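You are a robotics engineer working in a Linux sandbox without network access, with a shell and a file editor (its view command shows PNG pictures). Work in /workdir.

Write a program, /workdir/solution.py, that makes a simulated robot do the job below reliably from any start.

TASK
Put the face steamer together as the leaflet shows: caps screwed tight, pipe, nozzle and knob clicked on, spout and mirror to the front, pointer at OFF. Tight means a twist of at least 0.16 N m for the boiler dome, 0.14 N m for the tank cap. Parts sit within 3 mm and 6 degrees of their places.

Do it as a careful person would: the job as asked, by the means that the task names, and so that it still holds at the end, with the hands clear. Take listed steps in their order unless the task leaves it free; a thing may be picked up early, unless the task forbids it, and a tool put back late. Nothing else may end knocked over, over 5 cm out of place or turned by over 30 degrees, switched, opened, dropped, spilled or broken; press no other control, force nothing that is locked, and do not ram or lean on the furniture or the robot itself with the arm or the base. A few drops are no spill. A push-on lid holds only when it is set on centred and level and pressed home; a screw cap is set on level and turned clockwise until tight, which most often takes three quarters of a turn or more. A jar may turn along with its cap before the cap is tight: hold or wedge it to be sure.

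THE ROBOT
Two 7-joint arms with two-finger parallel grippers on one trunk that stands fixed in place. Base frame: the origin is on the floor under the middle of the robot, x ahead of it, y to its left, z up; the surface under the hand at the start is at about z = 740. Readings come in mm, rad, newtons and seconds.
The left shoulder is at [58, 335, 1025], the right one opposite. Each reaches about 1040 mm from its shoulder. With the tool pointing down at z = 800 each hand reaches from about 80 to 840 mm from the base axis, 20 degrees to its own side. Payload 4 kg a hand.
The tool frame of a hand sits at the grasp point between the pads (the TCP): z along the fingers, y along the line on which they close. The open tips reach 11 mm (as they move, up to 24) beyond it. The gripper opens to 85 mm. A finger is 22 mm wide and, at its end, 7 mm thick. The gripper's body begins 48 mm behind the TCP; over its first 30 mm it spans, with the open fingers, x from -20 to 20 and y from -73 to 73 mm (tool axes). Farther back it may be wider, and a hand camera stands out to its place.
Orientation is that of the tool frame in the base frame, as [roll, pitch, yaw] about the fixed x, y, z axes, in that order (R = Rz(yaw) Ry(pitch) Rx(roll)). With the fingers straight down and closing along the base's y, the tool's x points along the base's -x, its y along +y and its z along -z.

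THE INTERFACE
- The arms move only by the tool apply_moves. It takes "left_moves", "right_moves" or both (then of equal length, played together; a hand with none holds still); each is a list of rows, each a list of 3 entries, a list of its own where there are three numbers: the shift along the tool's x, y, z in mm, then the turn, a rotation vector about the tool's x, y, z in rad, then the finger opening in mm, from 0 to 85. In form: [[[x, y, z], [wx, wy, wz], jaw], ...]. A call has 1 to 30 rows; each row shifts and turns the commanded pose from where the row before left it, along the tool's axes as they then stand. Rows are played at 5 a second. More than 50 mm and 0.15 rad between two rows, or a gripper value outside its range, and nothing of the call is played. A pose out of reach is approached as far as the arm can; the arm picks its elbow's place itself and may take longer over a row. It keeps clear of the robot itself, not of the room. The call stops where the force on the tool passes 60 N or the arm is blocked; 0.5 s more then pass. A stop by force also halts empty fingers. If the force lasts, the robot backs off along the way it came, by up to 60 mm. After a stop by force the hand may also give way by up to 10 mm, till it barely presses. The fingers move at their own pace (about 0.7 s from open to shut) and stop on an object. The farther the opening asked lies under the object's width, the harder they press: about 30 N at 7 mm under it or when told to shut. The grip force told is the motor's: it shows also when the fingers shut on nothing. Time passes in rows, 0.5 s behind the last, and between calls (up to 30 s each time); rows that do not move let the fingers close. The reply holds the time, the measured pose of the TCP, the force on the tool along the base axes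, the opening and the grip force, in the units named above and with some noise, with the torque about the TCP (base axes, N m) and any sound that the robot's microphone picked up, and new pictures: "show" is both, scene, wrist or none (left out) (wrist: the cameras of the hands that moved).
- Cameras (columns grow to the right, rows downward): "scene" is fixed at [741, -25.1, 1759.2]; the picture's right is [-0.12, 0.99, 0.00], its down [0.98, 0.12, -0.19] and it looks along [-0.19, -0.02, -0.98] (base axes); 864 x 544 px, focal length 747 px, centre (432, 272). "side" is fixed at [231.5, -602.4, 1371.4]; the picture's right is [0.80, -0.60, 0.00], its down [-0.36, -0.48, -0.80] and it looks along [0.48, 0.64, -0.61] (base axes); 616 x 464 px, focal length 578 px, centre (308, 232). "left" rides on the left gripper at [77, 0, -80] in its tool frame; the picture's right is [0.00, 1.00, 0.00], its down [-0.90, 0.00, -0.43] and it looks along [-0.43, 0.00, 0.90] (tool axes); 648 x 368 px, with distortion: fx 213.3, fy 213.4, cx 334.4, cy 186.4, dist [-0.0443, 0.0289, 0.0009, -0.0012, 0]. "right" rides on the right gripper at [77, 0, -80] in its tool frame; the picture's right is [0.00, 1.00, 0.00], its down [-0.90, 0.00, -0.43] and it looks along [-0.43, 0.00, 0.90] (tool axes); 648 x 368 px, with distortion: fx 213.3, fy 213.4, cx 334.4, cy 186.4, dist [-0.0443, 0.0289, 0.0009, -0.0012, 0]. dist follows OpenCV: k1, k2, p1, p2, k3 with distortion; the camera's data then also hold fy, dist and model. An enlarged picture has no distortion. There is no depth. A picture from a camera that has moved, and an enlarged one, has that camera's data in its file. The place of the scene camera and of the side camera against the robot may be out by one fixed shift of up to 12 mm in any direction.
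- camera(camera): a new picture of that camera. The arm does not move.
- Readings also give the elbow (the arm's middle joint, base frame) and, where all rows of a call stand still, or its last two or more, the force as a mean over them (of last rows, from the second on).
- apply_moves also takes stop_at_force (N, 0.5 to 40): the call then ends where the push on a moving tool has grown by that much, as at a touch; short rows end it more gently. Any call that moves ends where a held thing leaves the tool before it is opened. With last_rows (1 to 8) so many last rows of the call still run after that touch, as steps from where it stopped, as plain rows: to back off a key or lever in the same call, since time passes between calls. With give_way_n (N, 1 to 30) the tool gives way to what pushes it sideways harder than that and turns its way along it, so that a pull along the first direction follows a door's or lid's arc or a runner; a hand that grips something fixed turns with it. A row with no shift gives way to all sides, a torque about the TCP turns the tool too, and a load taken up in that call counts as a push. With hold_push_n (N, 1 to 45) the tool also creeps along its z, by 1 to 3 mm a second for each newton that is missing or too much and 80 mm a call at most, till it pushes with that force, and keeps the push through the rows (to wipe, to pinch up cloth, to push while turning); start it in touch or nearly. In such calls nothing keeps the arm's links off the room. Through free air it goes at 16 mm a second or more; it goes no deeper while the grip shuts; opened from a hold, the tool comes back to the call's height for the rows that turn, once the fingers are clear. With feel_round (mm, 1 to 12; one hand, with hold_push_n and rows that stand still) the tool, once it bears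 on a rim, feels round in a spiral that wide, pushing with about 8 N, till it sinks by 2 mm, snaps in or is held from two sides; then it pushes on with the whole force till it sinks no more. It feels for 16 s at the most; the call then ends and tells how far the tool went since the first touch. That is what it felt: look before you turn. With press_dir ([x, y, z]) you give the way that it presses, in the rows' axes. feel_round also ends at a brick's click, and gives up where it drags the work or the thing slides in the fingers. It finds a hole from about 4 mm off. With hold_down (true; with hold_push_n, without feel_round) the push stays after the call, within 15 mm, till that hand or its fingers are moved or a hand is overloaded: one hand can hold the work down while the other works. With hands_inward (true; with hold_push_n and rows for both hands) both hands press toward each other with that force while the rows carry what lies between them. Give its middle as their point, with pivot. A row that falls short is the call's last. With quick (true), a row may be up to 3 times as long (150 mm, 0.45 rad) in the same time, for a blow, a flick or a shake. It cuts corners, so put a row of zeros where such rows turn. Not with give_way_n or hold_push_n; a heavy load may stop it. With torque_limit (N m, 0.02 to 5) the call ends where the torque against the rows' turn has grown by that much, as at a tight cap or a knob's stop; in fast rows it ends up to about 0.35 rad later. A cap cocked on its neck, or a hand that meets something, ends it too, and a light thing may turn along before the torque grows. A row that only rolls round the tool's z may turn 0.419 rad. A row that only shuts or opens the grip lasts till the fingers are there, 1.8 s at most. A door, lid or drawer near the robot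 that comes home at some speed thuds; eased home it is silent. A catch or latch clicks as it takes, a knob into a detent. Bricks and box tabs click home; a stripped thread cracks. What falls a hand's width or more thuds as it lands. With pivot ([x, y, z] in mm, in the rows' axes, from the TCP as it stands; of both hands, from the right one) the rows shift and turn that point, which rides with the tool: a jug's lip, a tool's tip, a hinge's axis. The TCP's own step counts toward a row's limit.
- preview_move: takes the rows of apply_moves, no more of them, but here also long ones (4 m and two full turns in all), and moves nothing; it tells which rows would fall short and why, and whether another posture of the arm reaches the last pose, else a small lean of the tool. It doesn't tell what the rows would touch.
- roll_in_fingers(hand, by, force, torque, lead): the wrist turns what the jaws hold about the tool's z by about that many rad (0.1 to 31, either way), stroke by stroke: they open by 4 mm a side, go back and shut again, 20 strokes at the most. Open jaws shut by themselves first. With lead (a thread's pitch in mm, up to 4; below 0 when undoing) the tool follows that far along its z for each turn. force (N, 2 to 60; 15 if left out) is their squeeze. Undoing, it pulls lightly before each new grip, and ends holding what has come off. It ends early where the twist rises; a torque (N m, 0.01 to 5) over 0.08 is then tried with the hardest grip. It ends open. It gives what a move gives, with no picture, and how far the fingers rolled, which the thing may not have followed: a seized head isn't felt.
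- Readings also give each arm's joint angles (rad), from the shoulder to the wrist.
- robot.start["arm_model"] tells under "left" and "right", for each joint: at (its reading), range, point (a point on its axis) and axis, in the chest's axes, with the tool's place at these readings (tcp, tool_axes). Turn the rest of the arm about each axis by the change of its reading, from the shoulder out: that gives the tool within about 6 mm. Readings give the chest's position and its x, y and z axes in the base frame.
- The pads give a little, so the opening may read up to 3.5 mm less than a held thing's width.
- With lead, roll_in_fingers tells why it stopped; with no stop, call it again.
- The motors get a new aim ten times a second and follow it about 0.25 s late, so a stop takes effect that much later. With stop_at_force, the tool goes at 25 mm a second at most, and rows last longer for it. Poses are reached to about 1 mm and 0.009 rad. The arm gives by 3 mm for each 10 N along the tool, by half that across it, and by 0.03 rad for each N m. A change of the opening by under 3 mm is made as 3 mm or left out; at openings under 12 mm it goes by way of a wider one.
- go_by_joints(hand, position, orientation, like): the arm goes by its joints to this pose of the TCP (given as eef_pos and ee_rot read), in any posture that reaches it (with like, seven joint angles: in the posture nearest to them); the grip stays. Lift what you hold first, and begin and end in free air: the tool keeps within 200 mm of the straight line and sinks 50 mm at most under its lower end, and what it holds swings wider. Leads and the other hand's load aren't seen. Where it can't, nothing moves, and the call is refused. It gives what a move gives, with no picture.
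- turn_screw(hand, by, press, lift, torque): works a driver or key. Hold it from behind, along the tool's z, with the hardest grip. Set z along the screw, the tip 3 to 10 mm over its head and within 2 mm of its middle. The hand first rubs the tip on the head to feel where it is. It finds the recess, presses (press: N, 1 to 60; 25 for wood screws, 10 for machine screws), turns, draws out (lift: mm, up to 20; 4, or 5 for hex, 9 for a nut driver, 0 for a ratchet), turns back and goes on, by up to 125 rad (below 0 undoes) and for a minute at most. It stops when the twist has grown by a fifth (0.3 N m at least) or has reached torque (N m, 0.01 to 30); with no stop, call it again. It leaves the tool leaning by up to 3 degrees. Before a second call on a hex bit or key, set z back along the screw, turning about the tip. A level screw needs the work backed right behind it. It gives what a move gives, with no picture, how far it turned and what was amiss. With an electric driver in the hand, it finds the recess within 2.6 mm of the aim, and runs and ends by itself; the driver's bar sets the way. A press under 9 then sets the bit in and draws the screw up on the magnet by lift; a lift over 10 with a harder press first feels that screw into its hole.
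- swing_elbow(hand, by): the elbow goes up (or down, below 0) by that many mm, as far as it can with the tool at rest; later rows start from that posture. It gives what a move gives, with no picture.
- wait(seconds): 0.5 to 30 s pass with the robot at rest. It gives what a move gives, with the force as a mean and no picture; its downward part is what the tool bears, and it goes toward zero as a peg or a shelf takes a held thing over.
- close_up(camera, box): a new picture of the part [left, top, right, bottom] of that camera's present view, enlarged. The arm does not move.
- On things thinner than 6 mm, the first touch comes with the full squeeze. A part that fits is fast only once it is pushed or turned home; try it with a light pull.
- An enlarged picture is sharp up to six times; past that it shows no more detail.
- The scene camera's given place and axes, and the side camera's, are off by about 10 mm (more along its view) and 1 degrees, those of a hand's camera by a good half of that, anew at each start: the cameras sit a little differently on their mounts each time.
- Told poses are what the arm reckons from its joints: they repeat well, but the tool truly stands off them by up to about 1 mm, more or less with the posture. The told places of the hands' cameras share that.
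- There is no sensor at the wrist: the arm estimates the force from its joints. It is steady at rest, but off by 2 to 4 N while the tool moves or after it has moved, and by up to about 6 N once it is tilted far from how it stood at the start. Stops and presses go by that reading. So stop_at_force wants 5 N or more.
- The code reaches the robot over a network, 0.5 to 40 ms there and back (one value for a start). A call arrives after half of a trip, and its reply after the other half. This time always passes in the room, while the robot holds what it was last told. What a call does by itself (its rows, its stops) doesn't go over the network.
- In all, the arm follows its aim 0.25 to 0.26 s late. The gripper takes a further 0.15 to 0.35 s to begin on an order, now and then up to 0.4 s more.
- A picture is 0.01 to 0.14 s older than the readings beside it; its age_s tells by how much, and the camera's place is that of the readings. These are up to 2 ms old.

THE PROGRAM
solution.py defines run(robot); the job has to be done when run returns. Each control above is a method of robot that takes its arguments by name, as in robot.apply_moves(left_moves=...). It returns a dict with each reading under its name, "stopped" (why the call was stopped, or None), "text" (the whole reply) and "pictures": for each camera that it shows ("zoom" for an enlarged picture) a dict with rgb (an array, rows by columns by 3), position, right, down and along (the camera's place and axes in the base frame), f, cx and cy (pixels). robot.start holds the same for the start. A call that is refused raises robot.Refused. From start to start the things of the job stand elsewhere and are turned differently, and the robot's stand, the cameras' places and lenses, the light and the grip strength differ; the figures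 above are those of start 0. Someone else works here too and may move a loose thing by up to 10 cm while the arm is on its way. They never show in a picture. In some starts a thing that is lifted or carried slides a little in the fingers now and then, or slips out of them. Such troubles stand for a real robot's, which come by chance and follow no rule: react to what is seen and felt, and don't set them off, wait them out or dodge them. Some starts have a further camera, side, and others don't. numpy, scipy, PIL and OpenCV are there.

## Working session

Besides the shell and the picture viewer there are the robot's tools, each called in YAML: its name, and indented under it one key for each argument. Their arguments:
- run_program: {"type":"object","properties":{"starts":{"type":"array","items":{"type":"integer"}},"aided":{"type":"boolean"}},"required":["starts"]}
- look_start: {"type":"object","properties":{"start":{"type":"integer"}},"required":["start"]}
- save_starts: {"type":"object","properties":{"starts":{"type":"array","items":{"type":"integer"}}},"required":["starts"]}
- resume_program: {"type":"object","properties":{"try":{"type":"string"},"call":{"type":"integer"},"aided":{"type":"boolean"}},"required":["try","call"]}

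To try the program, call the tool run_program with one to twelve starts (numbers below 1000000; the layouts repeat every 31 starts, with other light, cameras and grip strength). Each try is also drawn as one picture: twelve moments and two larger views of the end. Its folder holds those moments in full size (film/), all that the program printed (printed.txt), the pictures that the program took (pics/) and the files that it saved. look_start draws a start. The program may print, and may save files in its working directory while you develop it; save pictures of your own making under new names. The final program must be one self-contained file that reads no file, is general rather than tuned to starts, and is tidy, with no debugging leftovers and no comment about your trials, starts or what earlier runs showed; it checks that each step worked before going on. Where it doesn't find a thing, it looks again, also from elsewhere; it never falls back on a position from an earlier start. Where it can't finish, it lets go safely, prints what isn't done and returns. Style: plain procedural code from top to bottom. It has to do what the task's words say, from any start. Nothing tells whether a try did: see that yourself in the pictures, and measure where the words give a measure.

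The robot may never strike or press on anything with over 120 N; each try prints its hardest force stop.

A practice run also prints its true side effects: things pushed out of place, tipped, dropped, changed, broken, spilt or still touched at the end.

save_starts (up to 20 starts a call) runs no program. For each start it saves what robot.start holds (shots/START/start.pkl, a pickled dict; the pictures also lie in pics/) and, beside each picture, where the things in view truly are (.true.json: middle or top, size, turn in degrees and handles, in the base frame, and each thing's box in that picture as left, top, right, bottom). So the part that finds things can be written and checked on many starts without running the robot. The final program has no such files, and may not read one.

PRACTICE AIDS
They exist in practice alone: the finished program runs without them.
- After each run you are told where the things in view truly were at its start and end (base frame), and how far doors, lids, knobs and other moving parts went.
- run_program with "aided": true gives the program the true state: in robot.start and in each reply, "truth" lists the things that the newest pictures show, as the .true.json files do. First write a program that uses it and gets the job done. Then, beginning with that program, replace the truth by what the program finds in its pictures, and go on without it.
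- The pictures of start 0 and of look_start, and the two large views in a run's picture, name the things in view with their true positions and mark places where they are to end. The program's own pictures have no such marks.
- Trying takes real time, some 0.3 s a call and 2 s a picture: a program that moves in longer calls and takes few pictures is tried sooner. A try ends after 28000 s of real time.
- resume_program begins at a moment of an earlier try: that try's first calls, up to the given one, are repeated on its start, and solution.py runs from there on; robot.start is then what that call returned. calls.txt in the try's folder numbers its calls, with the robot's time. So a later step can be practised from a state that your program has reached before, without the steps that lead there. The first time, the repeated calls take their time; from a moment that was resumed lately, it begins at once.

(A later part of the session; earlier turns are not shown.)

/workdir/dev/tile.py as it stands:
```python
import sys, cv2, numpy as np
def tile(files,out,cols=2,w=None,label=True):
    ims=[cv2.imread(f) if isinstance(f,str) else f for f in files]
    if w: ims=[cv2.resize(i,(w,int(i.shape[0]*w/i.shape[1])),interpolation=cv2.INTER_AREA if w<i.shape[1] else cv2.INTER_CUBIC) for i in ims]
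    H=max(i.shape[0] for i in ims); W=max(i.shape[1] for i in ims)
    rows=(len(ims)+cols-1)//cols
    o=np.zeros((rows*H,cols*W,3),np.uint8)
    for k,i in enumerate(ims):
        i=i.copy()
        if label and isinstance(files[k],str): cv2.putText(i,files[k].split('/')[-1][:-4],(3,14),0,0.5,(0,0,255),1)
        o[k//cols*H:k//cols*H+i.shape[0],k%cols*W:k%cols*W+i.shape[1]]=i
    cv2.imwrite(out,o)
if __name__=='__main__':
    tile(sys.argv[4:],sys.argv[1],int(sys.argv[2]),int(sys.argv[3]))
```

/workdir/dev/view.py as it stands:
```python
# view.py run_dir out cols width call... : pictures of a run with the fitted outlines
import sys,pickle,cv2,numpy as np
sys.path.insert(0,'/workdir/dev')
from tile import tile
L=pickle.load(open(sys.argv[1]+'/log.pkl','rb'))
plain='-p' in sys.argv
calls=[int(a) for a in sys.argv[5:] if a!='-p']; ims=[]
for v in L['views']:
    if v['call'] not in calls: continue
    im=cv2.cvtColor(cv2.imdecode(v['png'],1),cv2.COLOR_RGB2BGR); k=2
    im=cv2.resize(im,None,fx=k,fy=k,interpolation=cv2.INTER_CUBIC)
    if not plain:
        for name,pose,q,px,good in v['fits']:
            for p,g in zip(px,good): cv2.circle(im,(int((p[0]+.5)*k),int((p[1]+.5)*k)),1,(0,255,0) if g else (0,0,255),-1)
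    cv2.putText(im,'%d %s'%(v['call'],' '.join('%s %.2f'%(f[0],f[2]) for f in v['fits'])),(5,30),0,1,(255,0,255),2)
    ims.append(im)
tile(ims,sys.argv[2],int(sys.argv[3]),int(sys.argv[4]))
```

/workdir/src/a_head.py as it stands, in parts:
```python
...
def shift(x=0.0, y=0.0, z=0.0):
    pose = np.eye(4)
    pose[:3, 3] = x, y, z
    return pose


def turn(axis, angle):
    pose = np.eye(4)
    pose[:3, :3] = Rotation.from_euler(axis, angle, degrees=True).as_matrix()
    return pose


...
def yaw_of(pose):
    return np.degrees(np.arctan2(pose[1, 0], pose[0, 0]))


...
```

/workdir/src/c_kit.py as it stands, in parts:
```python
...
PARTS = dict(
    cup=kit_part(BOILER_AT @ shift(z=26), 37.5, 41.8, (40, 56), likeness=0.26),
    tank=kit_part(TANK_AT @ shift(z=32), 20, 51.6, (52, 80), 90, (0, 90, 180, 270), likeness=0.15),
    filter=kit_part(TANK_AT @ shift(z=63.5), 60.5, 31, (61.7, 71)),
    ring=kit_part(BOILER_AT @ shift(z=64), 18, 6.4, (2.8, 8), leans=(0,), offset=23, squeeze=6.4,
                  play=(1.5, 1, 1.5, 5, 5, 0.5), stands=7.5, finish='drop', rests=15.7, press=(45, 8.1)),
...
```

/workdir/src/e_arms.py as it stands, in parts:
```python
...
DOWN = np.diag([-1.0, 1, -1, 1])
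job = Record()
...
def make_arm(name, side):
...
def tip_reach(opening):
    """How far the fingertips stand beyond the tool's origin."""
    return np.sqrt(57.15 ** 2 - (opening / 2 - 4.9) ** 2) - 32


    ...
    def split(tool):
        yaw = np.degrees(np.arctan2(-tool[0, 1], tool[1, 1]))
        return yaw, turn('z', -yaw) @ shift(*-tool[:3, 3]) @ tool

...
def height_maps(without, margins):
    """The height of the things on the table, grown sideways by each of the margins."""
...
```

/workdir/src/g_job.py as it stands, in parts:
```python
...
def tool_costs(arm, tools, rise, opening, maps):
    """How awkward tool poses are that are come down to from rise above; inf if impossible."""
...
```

View /workdir/dev/leaflet.png

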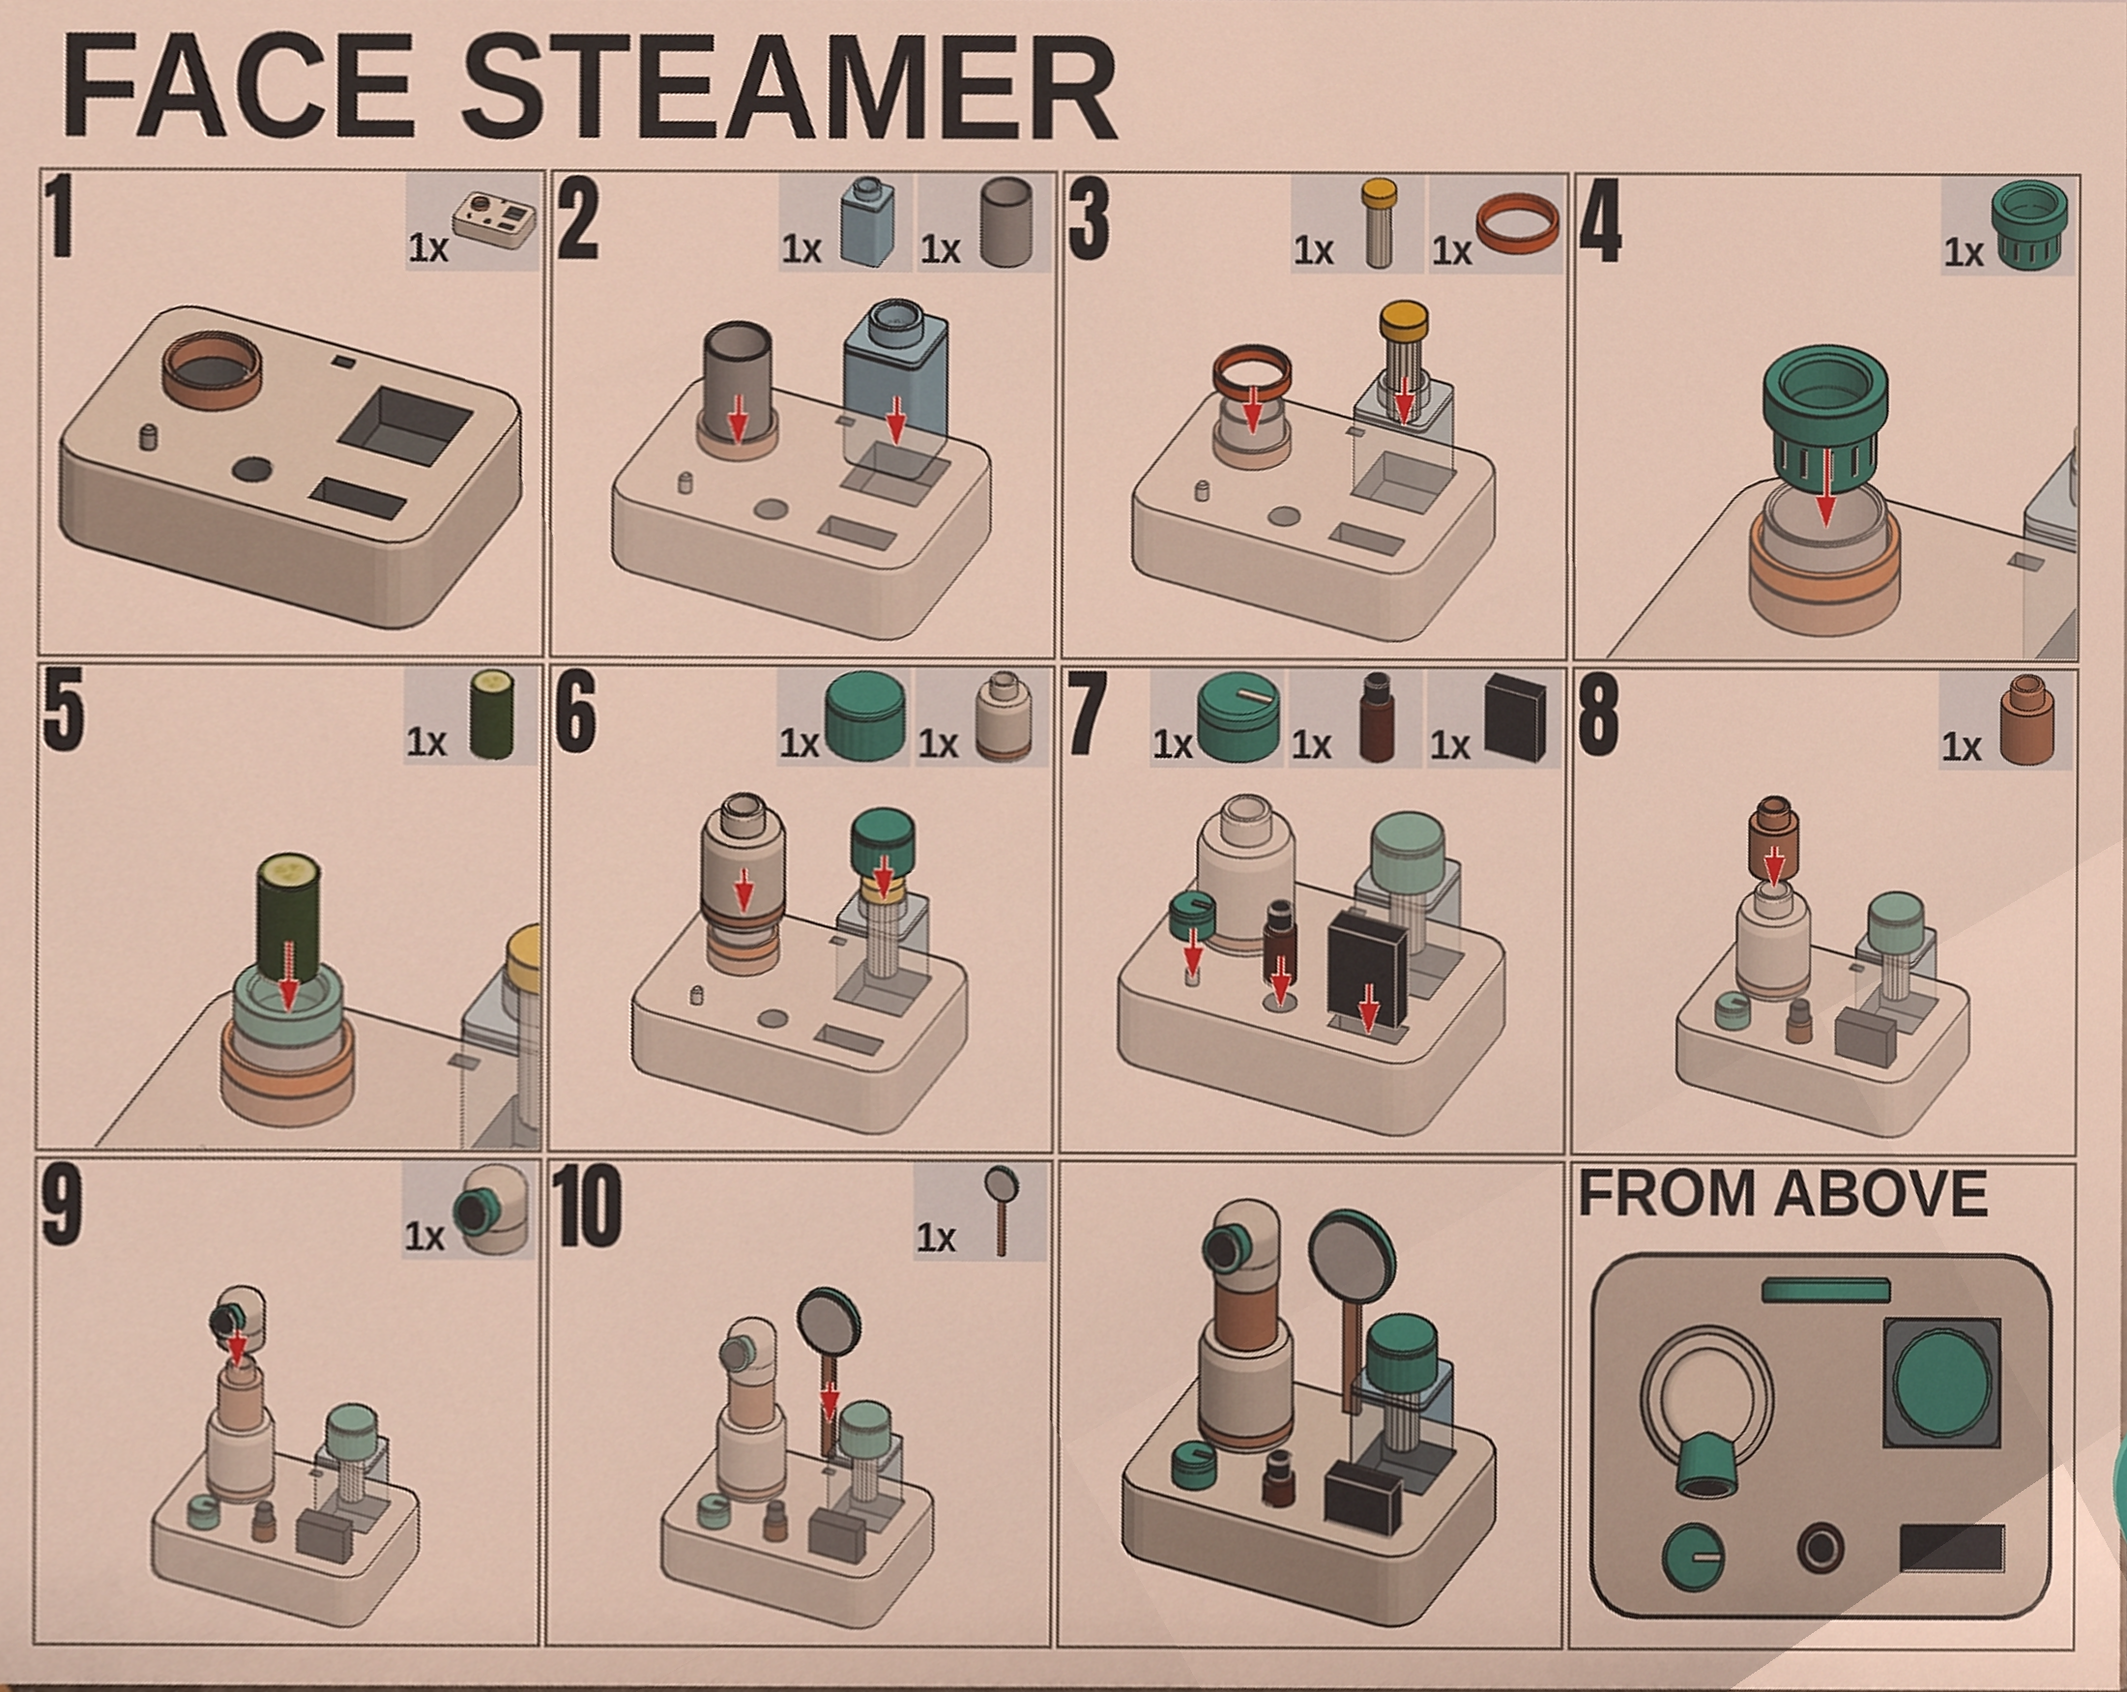

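```bash
cd /workdir; cat > dev/sim0.py <<'E'
import pickle,sys,glob,json,time
for f in sorted(glob.glob('/workdir/src/[a-y]_*.py')): exec(compile(open(f).read(),f,'exec'))
np.set_printoptions(precision=2,suppress=True,linewidth=190)
def debug(*a): pass
OLD=dict(cucumber='chunk',nozzle='head',filter='cartridge',battery='pack')
def load(s):
    st=pickle.load(open(f'/workdir/shots/{s}/start.pkl','rb')); T={}; trays=[]
    for f in glob.glob(f'/workdir/shots/{s}/pics/*.true.json'):
        for t in json.load(open(f))['things']: T[t['name']]=t
    def pose(t):
        c=np.array(t['centre'],float); c[2]=t['foot_top_z'][0]; return shift(*c)@turn('z',t['yaw'])
    L={n.split()[-1]:pose(t) for n,t in T.items()}
    vars(job).update(robot=Record(start=st),readings=dict(st),housing=L['housing'],trays=[pose(t) for n,t in T.items() if n.endswith('tray')],
        loose={n:L[OLD.get(n,n)]@shift(y=10*(n=='nozzle')) for n in PARTS if OLD.get(n,n) in L},fitted={},last_seen={},clicks=0)
    job.arms=[make_arm('left',1),make_arm('right',-1)]
E
cat > dev/t_mirror.py <<'E'
exec(open('/workdir/dev/sim0.py').read())
for s in range(20):
    load(s)
    if 'mirror' not in job.loose: print(s,'no mirror'); continue
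    src=job.loose['mirror']; job.loose={'mirror':src}; job.fitted={n:p.seat for n,p in PARTS.items() if n!='mirror'}
    maps=height_maps('mirror',(2,5,10)); seat=job.housing@PARTS['mirror'].seat; res=[]
    for arm in job.arms:
        for kind,slants,leans in (('edge',range(-40,41,10),(0,10,20,30,40,50)),('face',[0],range(-50,51,10))):
            for sl in slants:
                for spin in ((90,270) if kind=='edge' else (0,180)):
                    for lean in leans:
                        w=58 if kind=='edge' else 9.3
                        g=shift(z=125 if kind=='edge' else 140)@turn('y',sl)@turn('z',spin)@turn('y',-lean)@DOWN@shift(z=10-tip_reach(w))
                        a=tool_costs(arm,(src@g)[None],60,w+12,maps)[0]; b=tool_costs(arm,(seat@g)[None],51,w+8,maps)[0]
                        res.append((a+b+abs(lean)/10+abs(sl)/10,kind,arm.name,sl,spin,lean,round(a,1),round(b,1)))
    res.sort()
    print(s,src[:2,3],round(yaw_of(src)),seat[:2,3],round(yaw_of(seat)),'span %.0f hand %.0f'%(arm.span,arm.hand))
    for k in('edge','face'): print('    ',[('%.1f'%r[0],)+r[1:6]+(float(r[6]),float(r[7])) for r in res if r[1]==k][:3])
E
export OMP_NUM_THREADS=1 OPENBLAS_NUM_THREADS=1; time python3 dev/t_mirror.py
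```

```text
0 [ 717. -309.] -91 [701.96  11.95] -91 span 735 hand 310
     [('11.1', 'edge', 'right', 20, 90, 0, 6.1, 3.0), ('11.3', 'edge', 'right', 30, 270, 0, 3.0, 5.3), ('11.9', 'edge', 'right', 20, 270, 0, 3.1, 6.7)]
     [('5.3', 'face', 'right', 0, 0, -30, 0.8, 1.5), ('5.5', 'face', 'right', 0, 0, -40, 0.7, 0.8), ('6.3', 'face', 'right', 0, 0, -50, 0.7, 0.6)]
1 [ 716. -241.] -91 [702.01  83.55] -103 span 735 hand 310
     [('8.6', 'edge', 'right', 20, 90, 10, 4.1, 1.5), ('11.3', 'edge', 'right', 20, 90, 0, 4.2, 5.1), ('11.5', 'edge', 'right', 30, 270, 0, 2.9, 5.6)]
     [('5.2', 'face', 'right', 0, 0, -30, 0.5, 1.7), ('5.6', 'face', 'right', 0, 0, -40, 0.4, 1.2), ('6.2', 'face', 'right', 0, 0, -50, 0.2, 1.0)]
2 [ 708. -262.] -90 [652.89  45.91] -92 span 735 hand 310
     [('5.0', 'edge', 'right', 10, 90, 0, 3.0, 1.0), ('8.5', 'edge', 'right', 20, 90, 0, 5.0, 1.5), ('9.2', 'edge', 'right', 10, 270, 0, 3.2, 5.0)]
     [('4.1', 'face', 'right', 0, 0, -20, 0.7, 1.5), ('4.6', 'face', 'right', 0, 0, -30, 0.4, 1.1), ('5.2', 'face', 'right', 0, 0, -40, 0.3, 0.9)]
3 [ 750. -358.] -97 [738.7   12.57] -76 span 735 hand 310
     [('16.0', 'edge', 'right', 20, 90, 10, 5.4, 7.6), ('19.3', 'edge', 'right', 20, 90, 20, 5.6, 9.7), ('inf', 'edge', 'left', -40, 90, 0, inf, 7.5)]
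     [('inf', 'face', 'left', 0, 0, -50, inf, inf), ('inf', 'face', 'left', 0, 0, -40, inf, inf), ('inf', 'face', 'left', 0, 0, -30, inf, inf)]
4 [ 765. -397.] -92 [704.57 -40.59] -81 span 735 hand 310
     [('inf', 'edge', 'left', -40, 90, 0, inf, 7.5), ('inf', 'edge', 'left', -40, 90, 10, inf, inf), ('inf', 'edge', 'left', -40, 90, 20, inf, inf)]
     [('inf', 'face', 'left', 0, 0, -50, inf, inf), ('inf', 'face', 'left', 0, 0, -40, inf, inf), ('inf', 'face', 'left', 0, 0, -30, inf, inf)]
5 [ 764. -310.] -97 [706.57  55.41] -81 span 735 hand 310
     [('9.2', 'edge', 'right', 20, 90, 10, 4.1, 2.1), ('14.3', 'edge', 'right', 10, 90, 10, 2.0, 10.3), ('15.5', 'edge', 'right', 20, 90, 20, 4.0, 7.5)]
     [('9.8', 'face', 'right', 0, 0, -50, 3.1, 1.7), ('12.8', 'face', 'right', 0, 0, -40, 3.6, 5.1), ('inf', 'face', 'left', 0, 0, -50, inf, inf)]
6 [ 723. -328.] -84 [650. -14.] -90 span 735 hand 310
     [('7.6', 'edge', 'right', 0, 90, 0, 5.1, 2.4), ('8.6', 'edge', 'right', 10, 270, 0, 3.6, 4.0), ('10.1', 'edge', 'right', 0, 270, 0, 3.6, 6.5)]
     [('4.1', 'face', 'right', 0, 0, -10, 1.4, 1.7), ('5.2', 'face', 'right', 0, 0, 0, 1.4, 3.9), ('5.7', 'face', 'right', 0, 0, -20, 2.5, 1.2)]
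7 [ 731. -369.] -101 [721.27 -13.43] -102 span 735 hand 310
     [('9.0', 'edge', 'right', 20, 90, 10, 4.5, 1.5), ('9.3', 'edge', 'right', 20, 90, 0, 4.9, 2.3), ('11.4', 'edge', 'right', 30, 270, 0, 3.2, 5.2)]
     [('5.2', 'face', 'right', 0, 0, -30, 1.0, 1.2), ('5.8', 'face', 'right', 0, 0, -40, 0.8, 1.0), ('5.8', 'face', 'right', 0, 0, -20, 1.3, 2.5)]
8 [ 775. -278.] -83 [732.6   46.78] -95 span 735 hand 310
     [('inf', 'edge', 'left', -40, 90, 0, inf, 13.7), ('inf', 'edge', 'left', -40, 90, 10, inf, inf), ('inf', 'edge', 'left', -40, 90, 20, inf, inf)]
     [('inf', 'face', 'left', 0, 0, -50, inf, inf), ('inf', 'face', 'left', 0, 0, -40, inf, inf), ('inf', 'face', 'left', 0, 0, -30, inf, inf)]
9 [ 762. -346.] -91 [700.8   -0.67] -83 span 735 hand 310
     [('14.8', 'edge', 'right', 10, 90, 10, 5.0, 7.8), ('inf', 'edge', 'left', -40, 90, 0, inf, 8.6), ('inf', 'edge', 'left', -40, 90, 10, inf, inf)]
     [('inf', 'face', 'left', 0, 0, -50, inf, inf), ('inf', 'face', 'left', 0, 0, -40, inf, inf), ('inf', 'face', 'left', 0, 0, -30, inf, inf)]
10 [ 695. -305.] -95 [704.74  35.61] -100 span 735 hand 310
     [('9.1', 'edge', 'right', 20, 90, 0, 4.7, 2.4), ('9.2', 'edge', 'right', 20, 90, 10, 4.7, 1.5), ('11.2', 'edge', 'right', 30, 270, 0, 2.8, 5.3)]
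     [('4.7', 'face', 'right', 0, 0, -30, 0.5, 1.3), ('5.4', 'face', 'right', 0, 0, -40, 0.3, 1.1), ('5.6', 'face', 'right', 0, 0, -20, 0.6, 2.9)]
11 [ 757. -343.] -98 [753.  11.] -90 span 735 hand 310
     [('10.1', 'edge', 'right', 20, 90, 10, 4.6, 2.5), ('16.2', 'edge', 'right', 20, 90, 20, 4.7, 7.5), ('inf', 'edge', 'left', -40, 90, 0, inf, 14.0)]
     [('9.9', 'face', 'right', 0, 0, -50, 3.2, 1.7), ('inf', 'face', 'left', 0, 0, -50, inf, inf), ('inf', 'face', 'left', 0, 0, -40, inf, inf)]
12 [ 715. -401.] -95 [700.95 -64.36] -99 span 735 hand 310
     [('8.9', 'edge', 'right', 10, 90, 0, 5.6, 2.3), ('10.6', 'edge', 'right', 20, 270, 0, 3.4, 5.3), ('10.8', 'edge', 'right', 10, 270, 0, 3.5, 6.3)]
     [('4.6', 'face', 'right', 0, 0, -20, 1.2, 1.4), ('4.9', 'face', 'right', 0, 0, -10, 1.3, 2.7), ('5.2', 'face', 'right', 0, 0, -30, 1.2, 1.1)]
13 [ 727. -320.] -93 [699.89   0.91] -92 span 735 hand 310
     [('10.2', 'edge', 'right', 20, 90, 10, 5.7, 1.5), ('10.4', 'edge', 'right', 20, 90, 0, 6.1, 2.4), ('11.4', 'edge', 'right', 30, 270, 0, 3.3, 5.1)]
     [('5.4', 'face', 'right', 0, 0, -30, 1.1, 1.3), ('5.8', 'face', 'right', 0, 0, -40, 1.0, 0.8), ('5.9', 'face', 'right', 0, 0, -20, 1.3, 2.7)]
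14 [ 728. -359.] -101 [718.03  16.05] -89 span 735 hand 310
     [('8.8', 'edge', 'right', 20, 90, 10, 4.2, 1.6), ('12.4', 'edge', 'right', 10, 90, 10, 2.1, 8.4), ('12.5', 'edge', 'right', 30, 270, 0, 3.0, 6.5)]
     [('6.0', 'face', 'right', 0, 0, -40, 0.6, 1.4), ('6.1', 'face', 'right', 0, 0, -50, 0.4, 0.7), ('7.7', 'face', 'right', 0, 0, -30, 0.8, 3.8)]
15 [ 773. -372.] -87 [749.89 -56.09] -92 span 735 hand 310
     [('inf', 'edge', 'left', -40, 90, 0, inf, inf), ('inf', 'edge', 'left', -40, 90, 10, inf, inf), ('inf', 'edge', 'left', -40, 90, 20, inf, inf)]
     [('inf', 'face', 'left', 0, 0, -50, inf, inf), ('inf', 'face', 'left', 0, 0, -40, inf, inf), ('inf', 'face', 'left', 0, 0, -30, inf, inf)]Traceback (most recent call last):
  File "/workdir/dev/t_mirror.py", line 3, in <module>
    load(s)
    ~~~~^^^
  File "<string>", line 12, in load
  File "<string>", line 11, in pose
KeyError: 'foot_top_z'

real	0m12.099s
user	0m11.811s
sys	0m0.124s
```

```bash
cd /workdir; sed -i "s/c\[2\]=t\['foot_top_z'\]\[0\]/c[2]=t['foot_top_z'][0] if 'foot_top_z' in t else c[2]-t['size'][2]\/2/" dev/sim0.py; sed -i "s/('edge',range(-40,41,10),(0,10,20,30,40,50)),('face',\[0\],range(-50,51,10))/('edge',range(-10,51,10),range(-40,41,10)),/; s/for k in('edge','face')/for k in('edge',)/" dev/t_mirror.py; export OMP_NUM_THREADS=1 OPENBLAS_NUM_THREADS=1; time python3 dev/t_mirror.py; python3 -c "
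import pickle
m=pickle.load(open('shots/0/start.pkl','rb'))['arm_model']['right']; print(m['range'])"
```

```text
0 [ 717. -309.] -91 [701.96  11.95] -91 span 735 hand 310
     [('11.1', 'edge', 'right', 20, 90, 0, 6.1, 3.0), ('11.2', 'edge', 'right', 20, 270, -10, 2.9, 5.3), ('11.3', 'edge', 'right', 30, 270, 0, 3.0, 5.3)]
1 [ 716. -241.] -91 [702.01  83.55] -103 span 735 hand 310
     [('8.6', 'edge', 'right', 20, 90, 10, 4.1, 1.5), ('11.3', 'edge', 'right', 20, 90, 0, 4.2, 5.1), ('11.5', 'edge', 'right', 30, 270, 0, 2.9, 5.6)]
2 [ 708. -262.] -90 [652.89  45.91] -92 span 735 hand 310
     [('5.0', 'edge', 'right', 10, 90, 0, 3.0, 1.0), ('8.5', 'edge', 'right', 20, 90, 0, 5.0, 1.5), ('9.2', 'edge', 'right', 10, 270, 0, 3.2, 5.0)]
3 [ 750. -358.] -97 [738.7   12.57] -76 span 735 hand 310
     [('12.4', 'edge', 'right', 30, 270, -10, 2.8, 5.7), ('14.3', 'edge', 'right', 20, 270, -10, 3.0, 8.3), ('16.0', 'edge', 'right', 20, 90, 10, 5.4, 7.6)]
4 [ 765. -397.] -92 [704.57 -40.59] -81 span 735 hand 310
     [('11.0', 'edge', 'right', 20, 270, -10, 3.2, 4.8), ('11.8', 'edge', 'right', 30, 270, -10, 3.2, 4.6), ('16.2', 'edge', 'right', 10, 270, -10, 3.2, 11.0)]
5 [ 764. -310.] -97 [706.57  55.41] -81 span 735 hand 310
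     [('9.2', 'edge', 'right', 20, 90, 10, 4.1, 2.1), ('11.7', 'edge', 'right', 30, 270, -10, 2.9, 4.8), ('11.7', 'edge', 'right', 20, 270, -10, 3.1, 5.6)]
6 [ 723. -328.] -84 [650. -14.] -90 span 735 hand 310
     [('7.6', 'edge', 'right', 0, 90, 0, 5.1, 2.4), ('8.6', 'edge', 'right', 10, 270, 0, 3.6, 4.0), ('10.1', 'edge', 'right', 0, 270, 0, 3.6, 6.5)]
7 [ 731. -369.] -101 [721.27 -13.43] -102 span 735 hand 310
     [('9.0', 'edge', 'right', 20, 90, 10, 4.5, 1.5), ('9.3', 'edge', 'right', 20, 90, 0, 4.9, 2.3), ('11.4', 'edge', 'right', 30, 270, 0, 3.2, 5.2)]
8 [ 775. -278.] -83 [732.6   46.78] -95 span 735 hand 310
     [('12.5', 'edge', 'right', 20, 270, -10, 3.4, 6.1), ('12.7', 'edge', 'right', 30, 270, -10, 3.4, 5.3), ('18.4', 'edge', 'right', 20, 270, -20, 2.7, 11.7)]
9 [ 762. -346.] -91 [700.8   -0.67] -83 span 735 hand 310
     [('10.9', 'edge', 'right', 20, 270, -10, 2.9, 5.0), ('11.6', 'edge', 'right', 30, 270, -10, 2.8, 4.8), ('14.8', 'edge', 'right', 10, 90, 10, 5.0, 7.8)]
10 [ 695. -305.] -95 [704.74  35.61] -100 span 735 hand 310
     [('9.1', 'edge', 'right', 20, 90, 0, 4.7, 2.4), ('9.2', 'edge', 'right', 20, 90, 10, 4.7, 1.5), ('11.2', 'edge', 'right', 30, 270, 0, 2.8, 5.3)]
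11 [ 757. -343.] -98 [753.  11.] -90 span 735 hand 310
     [('10.1', 'edge', 'right', 20, 90, 10, 4.6, 2.5), ('12.1', 'edge', 'right', 30, 270, -10, 2.8, 5.2), ('12.2', 'edge', 'right', 20, 270, -10, 3.0, 6.2)]
12 [ 715. -401.] -95 [700.95 -64.36] -99 span 735 hand 310
     [('8.9', 'edge', 'right', 10, 90, 0, 5.6, 2.3), ('10.6', 'edge', 'right', 20, 270, 0, 3.4, 5.3), ('10.8', 'edge', 'right', 10, 270, 0, 3.5, 6.3)]
13 [ 727. -320.] -93 [699.89   0.91] -92 span 735 hand 310
     [('10.2', 'edge', 'right', 20, 90, 10, 5.7, 1.5), ('10.4', 'edge', 'right', 20, 90, 0, 6.1, 2.4), ('11.3', 'edge', 'right', 20, 270, -10, 2.9, 5.3)]
14 [ 728. -359.] -101 [718.03  16.05] -89 span 735 hand 310
     [('8.8', 'edge', 'right', 20, 90, 10, 4.2, 1.6), ('11.4', 'edge', 'right', 20, 270, -10, 3.1, 5.3), ('11.9', 'edge', 'right', 30, 270, -10, 2.9, 5.0)]
15 [ 773. -372.] -87 [749.89 -56.09] -92 span 735 hand 310
     [('11.8', 'edge', 'right', 20, 270, -10, 3.5, 5.3), ('13.6', 'edge', 'right', 30, 270, -10, 4.8, 4.9), ('17.6', 'edge', 'right', 10, 270, -10, 3.4, 12.2)]
[[-3.05433, 3.05433], [-2.19911, 2.19911], [-3.05433, 3.05433], [0.03491, 2.53073], [-3.05433, 3.05433], [-2.04204, 2.04204], [-3.05433, 3.05433]]Traceback (most recent call last):
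  File "/workdir/dev/t_mirror.py", line 3, in <module>
    load(s)
    ~~~~^^^
  File "<string>", line 12, in load
  File "<string>", line 11, in pose
KeyError: 'size'

real	0m11.358s
user	0m11.220s
sys	0m0.128s
```

```bash
cd /workdir; grep -h "held \|screw \|stroke" runs/011_start0/printed.txt | cut -c1-170 | head -120; grep -h " housing 0" runs/01[01]_start*/printed.txt | awk '{print $4}' | sort -n | tr '\n' ' ' | cut -c1-600
```

```text
[55 147]   held 0.60/0.63 [ 0.43 -0.32  0.15  0.32  0.15  0.01] [ 0.32 -0.34  0.34  0.33  0.12  0.01] w 40.80
[57 148]   held 0.60/0.62 [-0.34 -0.13  0.04  0.25 -0.03  0.  ] [-0.51 -0.16  0.23  0.27 -0.05  0.  ] w 40.80
[73 180]   held 0.53/0.52 [ 0.01  0.68 -0.1   0.35 -0.17 -0.2 ] [ 0.1   0.66 -0.24  0.35 -0.15 -0.18] w 52.00
[75 182]   held 0.53/0.55 [ 0.08 -0.27  0.2   0.05  0.08  0.  ] [-0.07 -0.23  0.43  0.06  0.01  0.03] w 52.00
[90 206]   held 0.49/0.59 [-0.1   0.05 -0.09 -0.24 -0.69 -0.01] [ 0.52 -0.05 -0.85 -0.2  -0.58  0.  ] w 30.40
[92 207]   held 0.61/0.64 [ 0.13  0.33  0.04 -0.01  0.03  0.01] [ 0.08  0.35  0.11 -0.03  0.03  0.01] w 30.40
[108 239]   held 0.72/0.72 [ 0.17  0.48  0.01 -0.41 -0.25  0.21] [ 0.24  0.49  0.01 -0.43 -0.27  0.03] w 6.00
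[110 240]   held 0.71/0.72 [ 0.14 -0.08  0.05 -0.08  0.01  0.18] [ 0.15 -0.07  0.23  0.08 -0.01  0.02] w 6.00
[129 268]   held 0.57/0.58 [ 0.46 -0.57  0.11 -0.25 -0.2  -0.  ] [ 0.41 -0.59  0.21 -0.26 -0.17 -0.01] w 41.60
[131 269]   held 0.52/0.54 [-0.   -0.05  0.08 -0.08  0.13 -0.01] [-0.2  -0.07  0.35 -0.09  0.25 -0.  ] w 41.60
[146 292]   held 0.37/0.41 [ 0.22  0.13  0.03 -0.73  0.38  0.03] [ 3.17 -0.26 -3.66 -0.02  2.57  0.01] w 24.00
[148 294]   held 0.33/0.39 [ 0.25  0.25 -0.   -0.17  0.15  0.01] [ 1.31  0.33 -1.27 -0.37  0.66  0.01] w 24.00
[163 320]   held 0.65/0.66 [ 0.41 -0.22 -0.06  0.01 -0.08  0.  ] [ 0.55 -0.2  -0.2   0.01  0.01  0.  ] w 60.00
[165 321]   held 0.64/0.65 [ 0.2  -0.07 -0.08  0.   -0.04  0.01] [ 0.31 -0.06 -0.19  0.01  0.03  0.  ] w 60.00
[169 347]   stroke (np.int64(-49), np.int64(175)) turned 49 z 2.6 [0.4, 0.0, 0.17] [-7.8, 7.7, 14.9] 59.60
[173 363]   stroke (np.int64(-49), np.int64(175)) turned 210 z -4.9 [0.01, 0.16, 0.15] [2.2, 0.0, 1.9] 58.80
[177 371]   stroke (np.int64(-49), np.int64(175)) turned 266 z 2.8 [-0.31, -0.27, 0.1] [4.4, -5.5, 5.2] 59.20
[181 386]   stroke (np.int64(-49), np.int64(175)) turned 440 z 2.5 [-0.01, -0.07, 0.12] [3.9, -3.5, 4.2] 60.00
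[185 400]   stroke (np.int64(-49), np.int64(175)) turned 615 z -5.3 [0.21, -0.21, 0.04] [-1.0, -3.2, -8.0] 59.60
[189 415]   stroke (np.int64(-49), np.int64(175)) turned 739 z 2.8 [0.06, 0.02, 0.15] [1.1, 0.5, 0.3] 58.80
[193 420]   stroke (np.int64(-49), np.int64(175)) turned 754 z 0.1 [0.23, 0.17, -0.01] [1.0, -0.5, 0.6] 59.60
[194 420]    screw stop hand -159.6 part 139.00 [658.0, 69.0, 834.0] housing -90.00 [0.23, 0.17, -0.01]
[198 425]    screw regrip hand -123.5 part 139.00 [658.0, 69.0, 834.0] housing -90.00 [0.26, 0.33, 0.07]
[200 426]    screw 31 hand -127.4 part 135.00 [658.0, 69.0, 834.0] housing -90.00 [0.43, 0.41, -0.03]
[202 428]    screw 27 hand -131.7 part 131.00 [658.0, 69.0, 834.0] housing -90.00 [0.79, 0.47, 0.1]
[204 429]    screw 23 hand -135.7 part 127.00 [658.0, 69.0, 834.0] housing -90.00 [0.57, 0.55, 0.12]
[206 430]    screw 16 hand -142.5 part 120.00 [661.0, 69.0, 834.0] housing -91.00 [0.5, 0.61, 0.06]
[208 432]    screw 9 hand -149.6 part 113.00 [661.0, 69.0, 834.0] housing -91.00 [0.48, 0.47, 0.02]
[210 433]    screw 2 hand -156.7 part 106.00 [661.0, 69.0, 834.0] housing -91.00 [0.58, 0.36, 0.12]
[212 434]    screw 6 hand -152.8 part 110.00 [661.0, 69.0, 834.0] housing -91.00 [0.43, 0.22, -0.13]
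[214 436]    screw 10 hand -148.2 part 114.00 [661.0, 69.0, 834.0] housing -91.00 [0.66, -0.04, 0.05]
[216 437]    screw 14 hand -144.9 part 117.00 [661.0, 69.0, 834.0] housing -91.00 [0.51, 0.25, 0.07]
[218 438]    screw 21 hand -137.6 part 125.00 [661.0, 69.0, 834.0] housing -91.00 [0.5, 0.37, 0.0]
[220 440]    screw 14 hand -144.1 part 118.00 [661.0, 69.0, 834.0] housing -91.00 [0.36, 0.36, 0.11]
[222 441]    screw 7 hand -151.6 part 111.00 [661.0, 69.0, 834.0] housing -91.00 [0.31, 0.12, 0.11]
[224 442]    screw 0 hand -158.5 part 104.00 [661.0, 69.0, 834.0] housing -91.00 [0.67, -0.02, 0.06]
[238 470]   held 0.58/0.59 [ 0.28  0.12  0.01 -0.06  0.14  0.01] [ 0.46  0.11 -0.17 -0.06  0.05  0.01] w 44.40
[240 471]   held 0.51/0.54 [ 0.08  0.04 -0.06 -0.02  0.13  0.01] [ 0.47 -0.03 -0.47 -0.07 -0.13  0.01] w 44.40
[243 481]   stroke (np.int64(-175), np.int64(56)) turned 175 z 2.8 [-0.1, -0.25, 0.13] [-1.0, 0.8, 4.1] 44.40
[247 496]   stroke (np.int64(-175), np.int64(56)) turned 350 z -1.0 [-0.06, -0.27, 0.07] [0.7, 0.1, -0.3] 44.00
[251 510]   stroke (np.int64(-175), np.int64(56)) turned 525 z 0.6 [-0.05, -0.02, 0.18] [0.9, 0.1, 3.6] 44.40
[255 522]   stroke (np.int64(-175), np.int64(56)) turned 544 z -1.6 [0.13, -0.1, 0.01] [-1.4, -0.2, -1.5] 44.80
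[259 526]   stroke (np.int64(-175), np.int64(56)) turned 547 z -0.4 [0.07, -0.21, -0.2] [-0.8, 0.1, -1.2] 44.40
[260 526]    screw stop hand 123.9 part 101.00 [666.0, -39.0, 867.0] housing -91.00 [0.07, -0.21, -0.2]
[264 530]    screw regrip hand 162.4 part 100.00 [666.0, -38.0, 866.0] housing -91.00 [0.01, -0.43, 0.05]
[266 532]    screw 31 hand 158.6 part 96.00 [666.0, -38.0, 866.0] housing -91.00 [-0.12, -0.35, 0.34]
[268 533]    screw 27 hand 154.6 part 96.00 [666.0, -38.0, 866.0] housing -91.00 [-0.17, -0.14, 0.54]
[270 534]    screw 23 hand 150.2 part 96.00 [666.0, -38.0, 866.0] housing -91.00 [0.08, -0.22, 0.39]
[272 536]    screw 16 hand 143.5 part 96.00 [666.0, -38.0, 867.0] housing -91.00 [0.08, -0.16, 0.42]
[274 537]    screw 9 hand 136.8 part 96.00 [666.0, -39.0, 866.0] housing -91.00 [-0.17, -0.17, 0.65]
[276 538]    screw 2 hand 128.7 part 96.00 [666.0, -38.0, 866.0] housing -91.00 [0.06, -0.12, 0.58]
[278 540]    screw 6 hand 131.8 part 99.00 [666.0, -38.0, 866.0] housing -91.00 [0.0, -0.09, -0.22]
[280 541]    screw 10 hand 137.3 part 105.00 [665.0, -38.0, 867.0] housing -91.00 [-0.19, -0.32, -0.19]
[282 542]    screw 14 hand 141.3 part 109.00 [665.0, -38.0, 867.0] housing -91.00 [-0.05, -0.36, -0.15]
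[284 544]    screw 21 hand 148.5 part 116.00 [665.0, -37.0, 867.0] housing -91.00 [-0.09, -0.29, -0.18]
[286 545]    screw 14 hand 141.9 part 109.00 [664.0, -37.0, 867.0] housing -91.00 [-0.18, -0.28, 0.17]
[288 546]    screw 7 hand 134.4 part 102.00 [664.0, -37.0, 867.0] housing -91.00 [-0.12, -0.38, 0.2]
[290 548]    screw 0 hand 127.5 part 97.00 [665.0, -37.0, 867.0] housing -91.00 [0.1, -0.23, 0.46]
[303 570]   held 0.68/0.75 [ 0.    0.32 -0.08 -0.05  0.29  0.22] [ 0.57  0.26 -0.66 -0.04  0.02  1.32] w 27.60
[305 572]   held 0.76/0.77 [-0.02 -0.03  0.   -0.02 -0.04 -0.01] [-0.11 -0.01  0.09 -0.01 -0.   -0.11] w 27.60
[330 611]   held 0.58/0.60 [ 0.11  0.14 -0.   -0.11 -0.3  -0.01] [ 0.22  0.15 -0.14 -0.04 -0.25 -0.01] w 19.60
[332 613]   held 0.57/0.59 [ 0.03  0.13 -0.   -0.29  0.06 -0.  ] [ 0.03  0.19 -0.01 -0.12  0.12  0.  ] w 19.60
[347 638]   held 0.77/0.77 [ 0.06  0.24 -0.02  0.09  0.47  0.05] [ 0.13  0.24 -0.09  0.09  0.54  0.04] w 46.00
[349 640]   held 0.79/0.79 [-0.22  0.12 -0.1   0.07  0.1   0.03] [-0.14  0.11 -0.19  0.06  0.15  0.  ] w 46.00
[365 671]   held 0.60/0.60 [ 0.13 -0.18 -0.03 -0.07 -0.19  0.01] [ 0.35 -0.17 -0.24 -0.08 -0.03  0.02] w 40.00
[367 672]   held 0.60/0.58 [ 0.07 -0.5  -0.03  0.02  0.24  0.02] [ 0.25 -0.48 -0.22  0.02  0.42  0.02] w 40.00
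[392 717]   held 0.44/0.67 [-0.14  0.5  -0.12  0.1   1.01 -1.47] [ 0.42  0.77 -0.54 -0.    1.69 -2.37] w 41.60
[394 718]   held 0.72/0.74 [ 0.02  0.28  0.06  0.01  0.   -0.23] [-0.05  0.28  0.17 -0.02  0.19 -0.26] w 41.60
0.28 0.38 0.41 0.41 0.41 0.42 0.42 0.43 0.44 0.44 0.44 0.45 0.46 0.46 0.47 0.47 0.47 0.47 0.48 0.48 0.48 0.48 0.48 0.49 0.51 0.52 0.52 0.53 0.53 0.53 0.54 0.54 0.54 0.54 0.54 0.54 0.55 0.55 0.55 0.55 0.55 0.55 0.56 0.56 0.56 0.56 0.57 0.59 0.59 0.59 0.60 0.60 0.60 0.61 0.61 0.61 0.61 0.62 0.62 0.63 0.63 0.64 0.64 0.65 0.65 0.65 0.66 0.66 0.67 0.68 0.70 0.70 0.70 0.70 0.71 0.71 0.71 0.72 0.72 0.72 0.75 0.75 0.76 0.77 0.77 0.77 0.77 0.78 0.79 0.79 0.79 0.80 
```

```bash
cd /workdir; python3 dev/view.py runs/011_start0 /tmp/v.png 2 900 146 148; python3 dev/view.py runs/011_start0 /tmp/v2.png 2 900 146 148 -p; python3 -c "
import cv2,numpy as np
cv2.imwrite('/tmp/v.png',np.vstack([cv2.imread('/tmp/v.png'),cv2.imread('/tmp/v2.png')]))"
```

```text
(no output)
```

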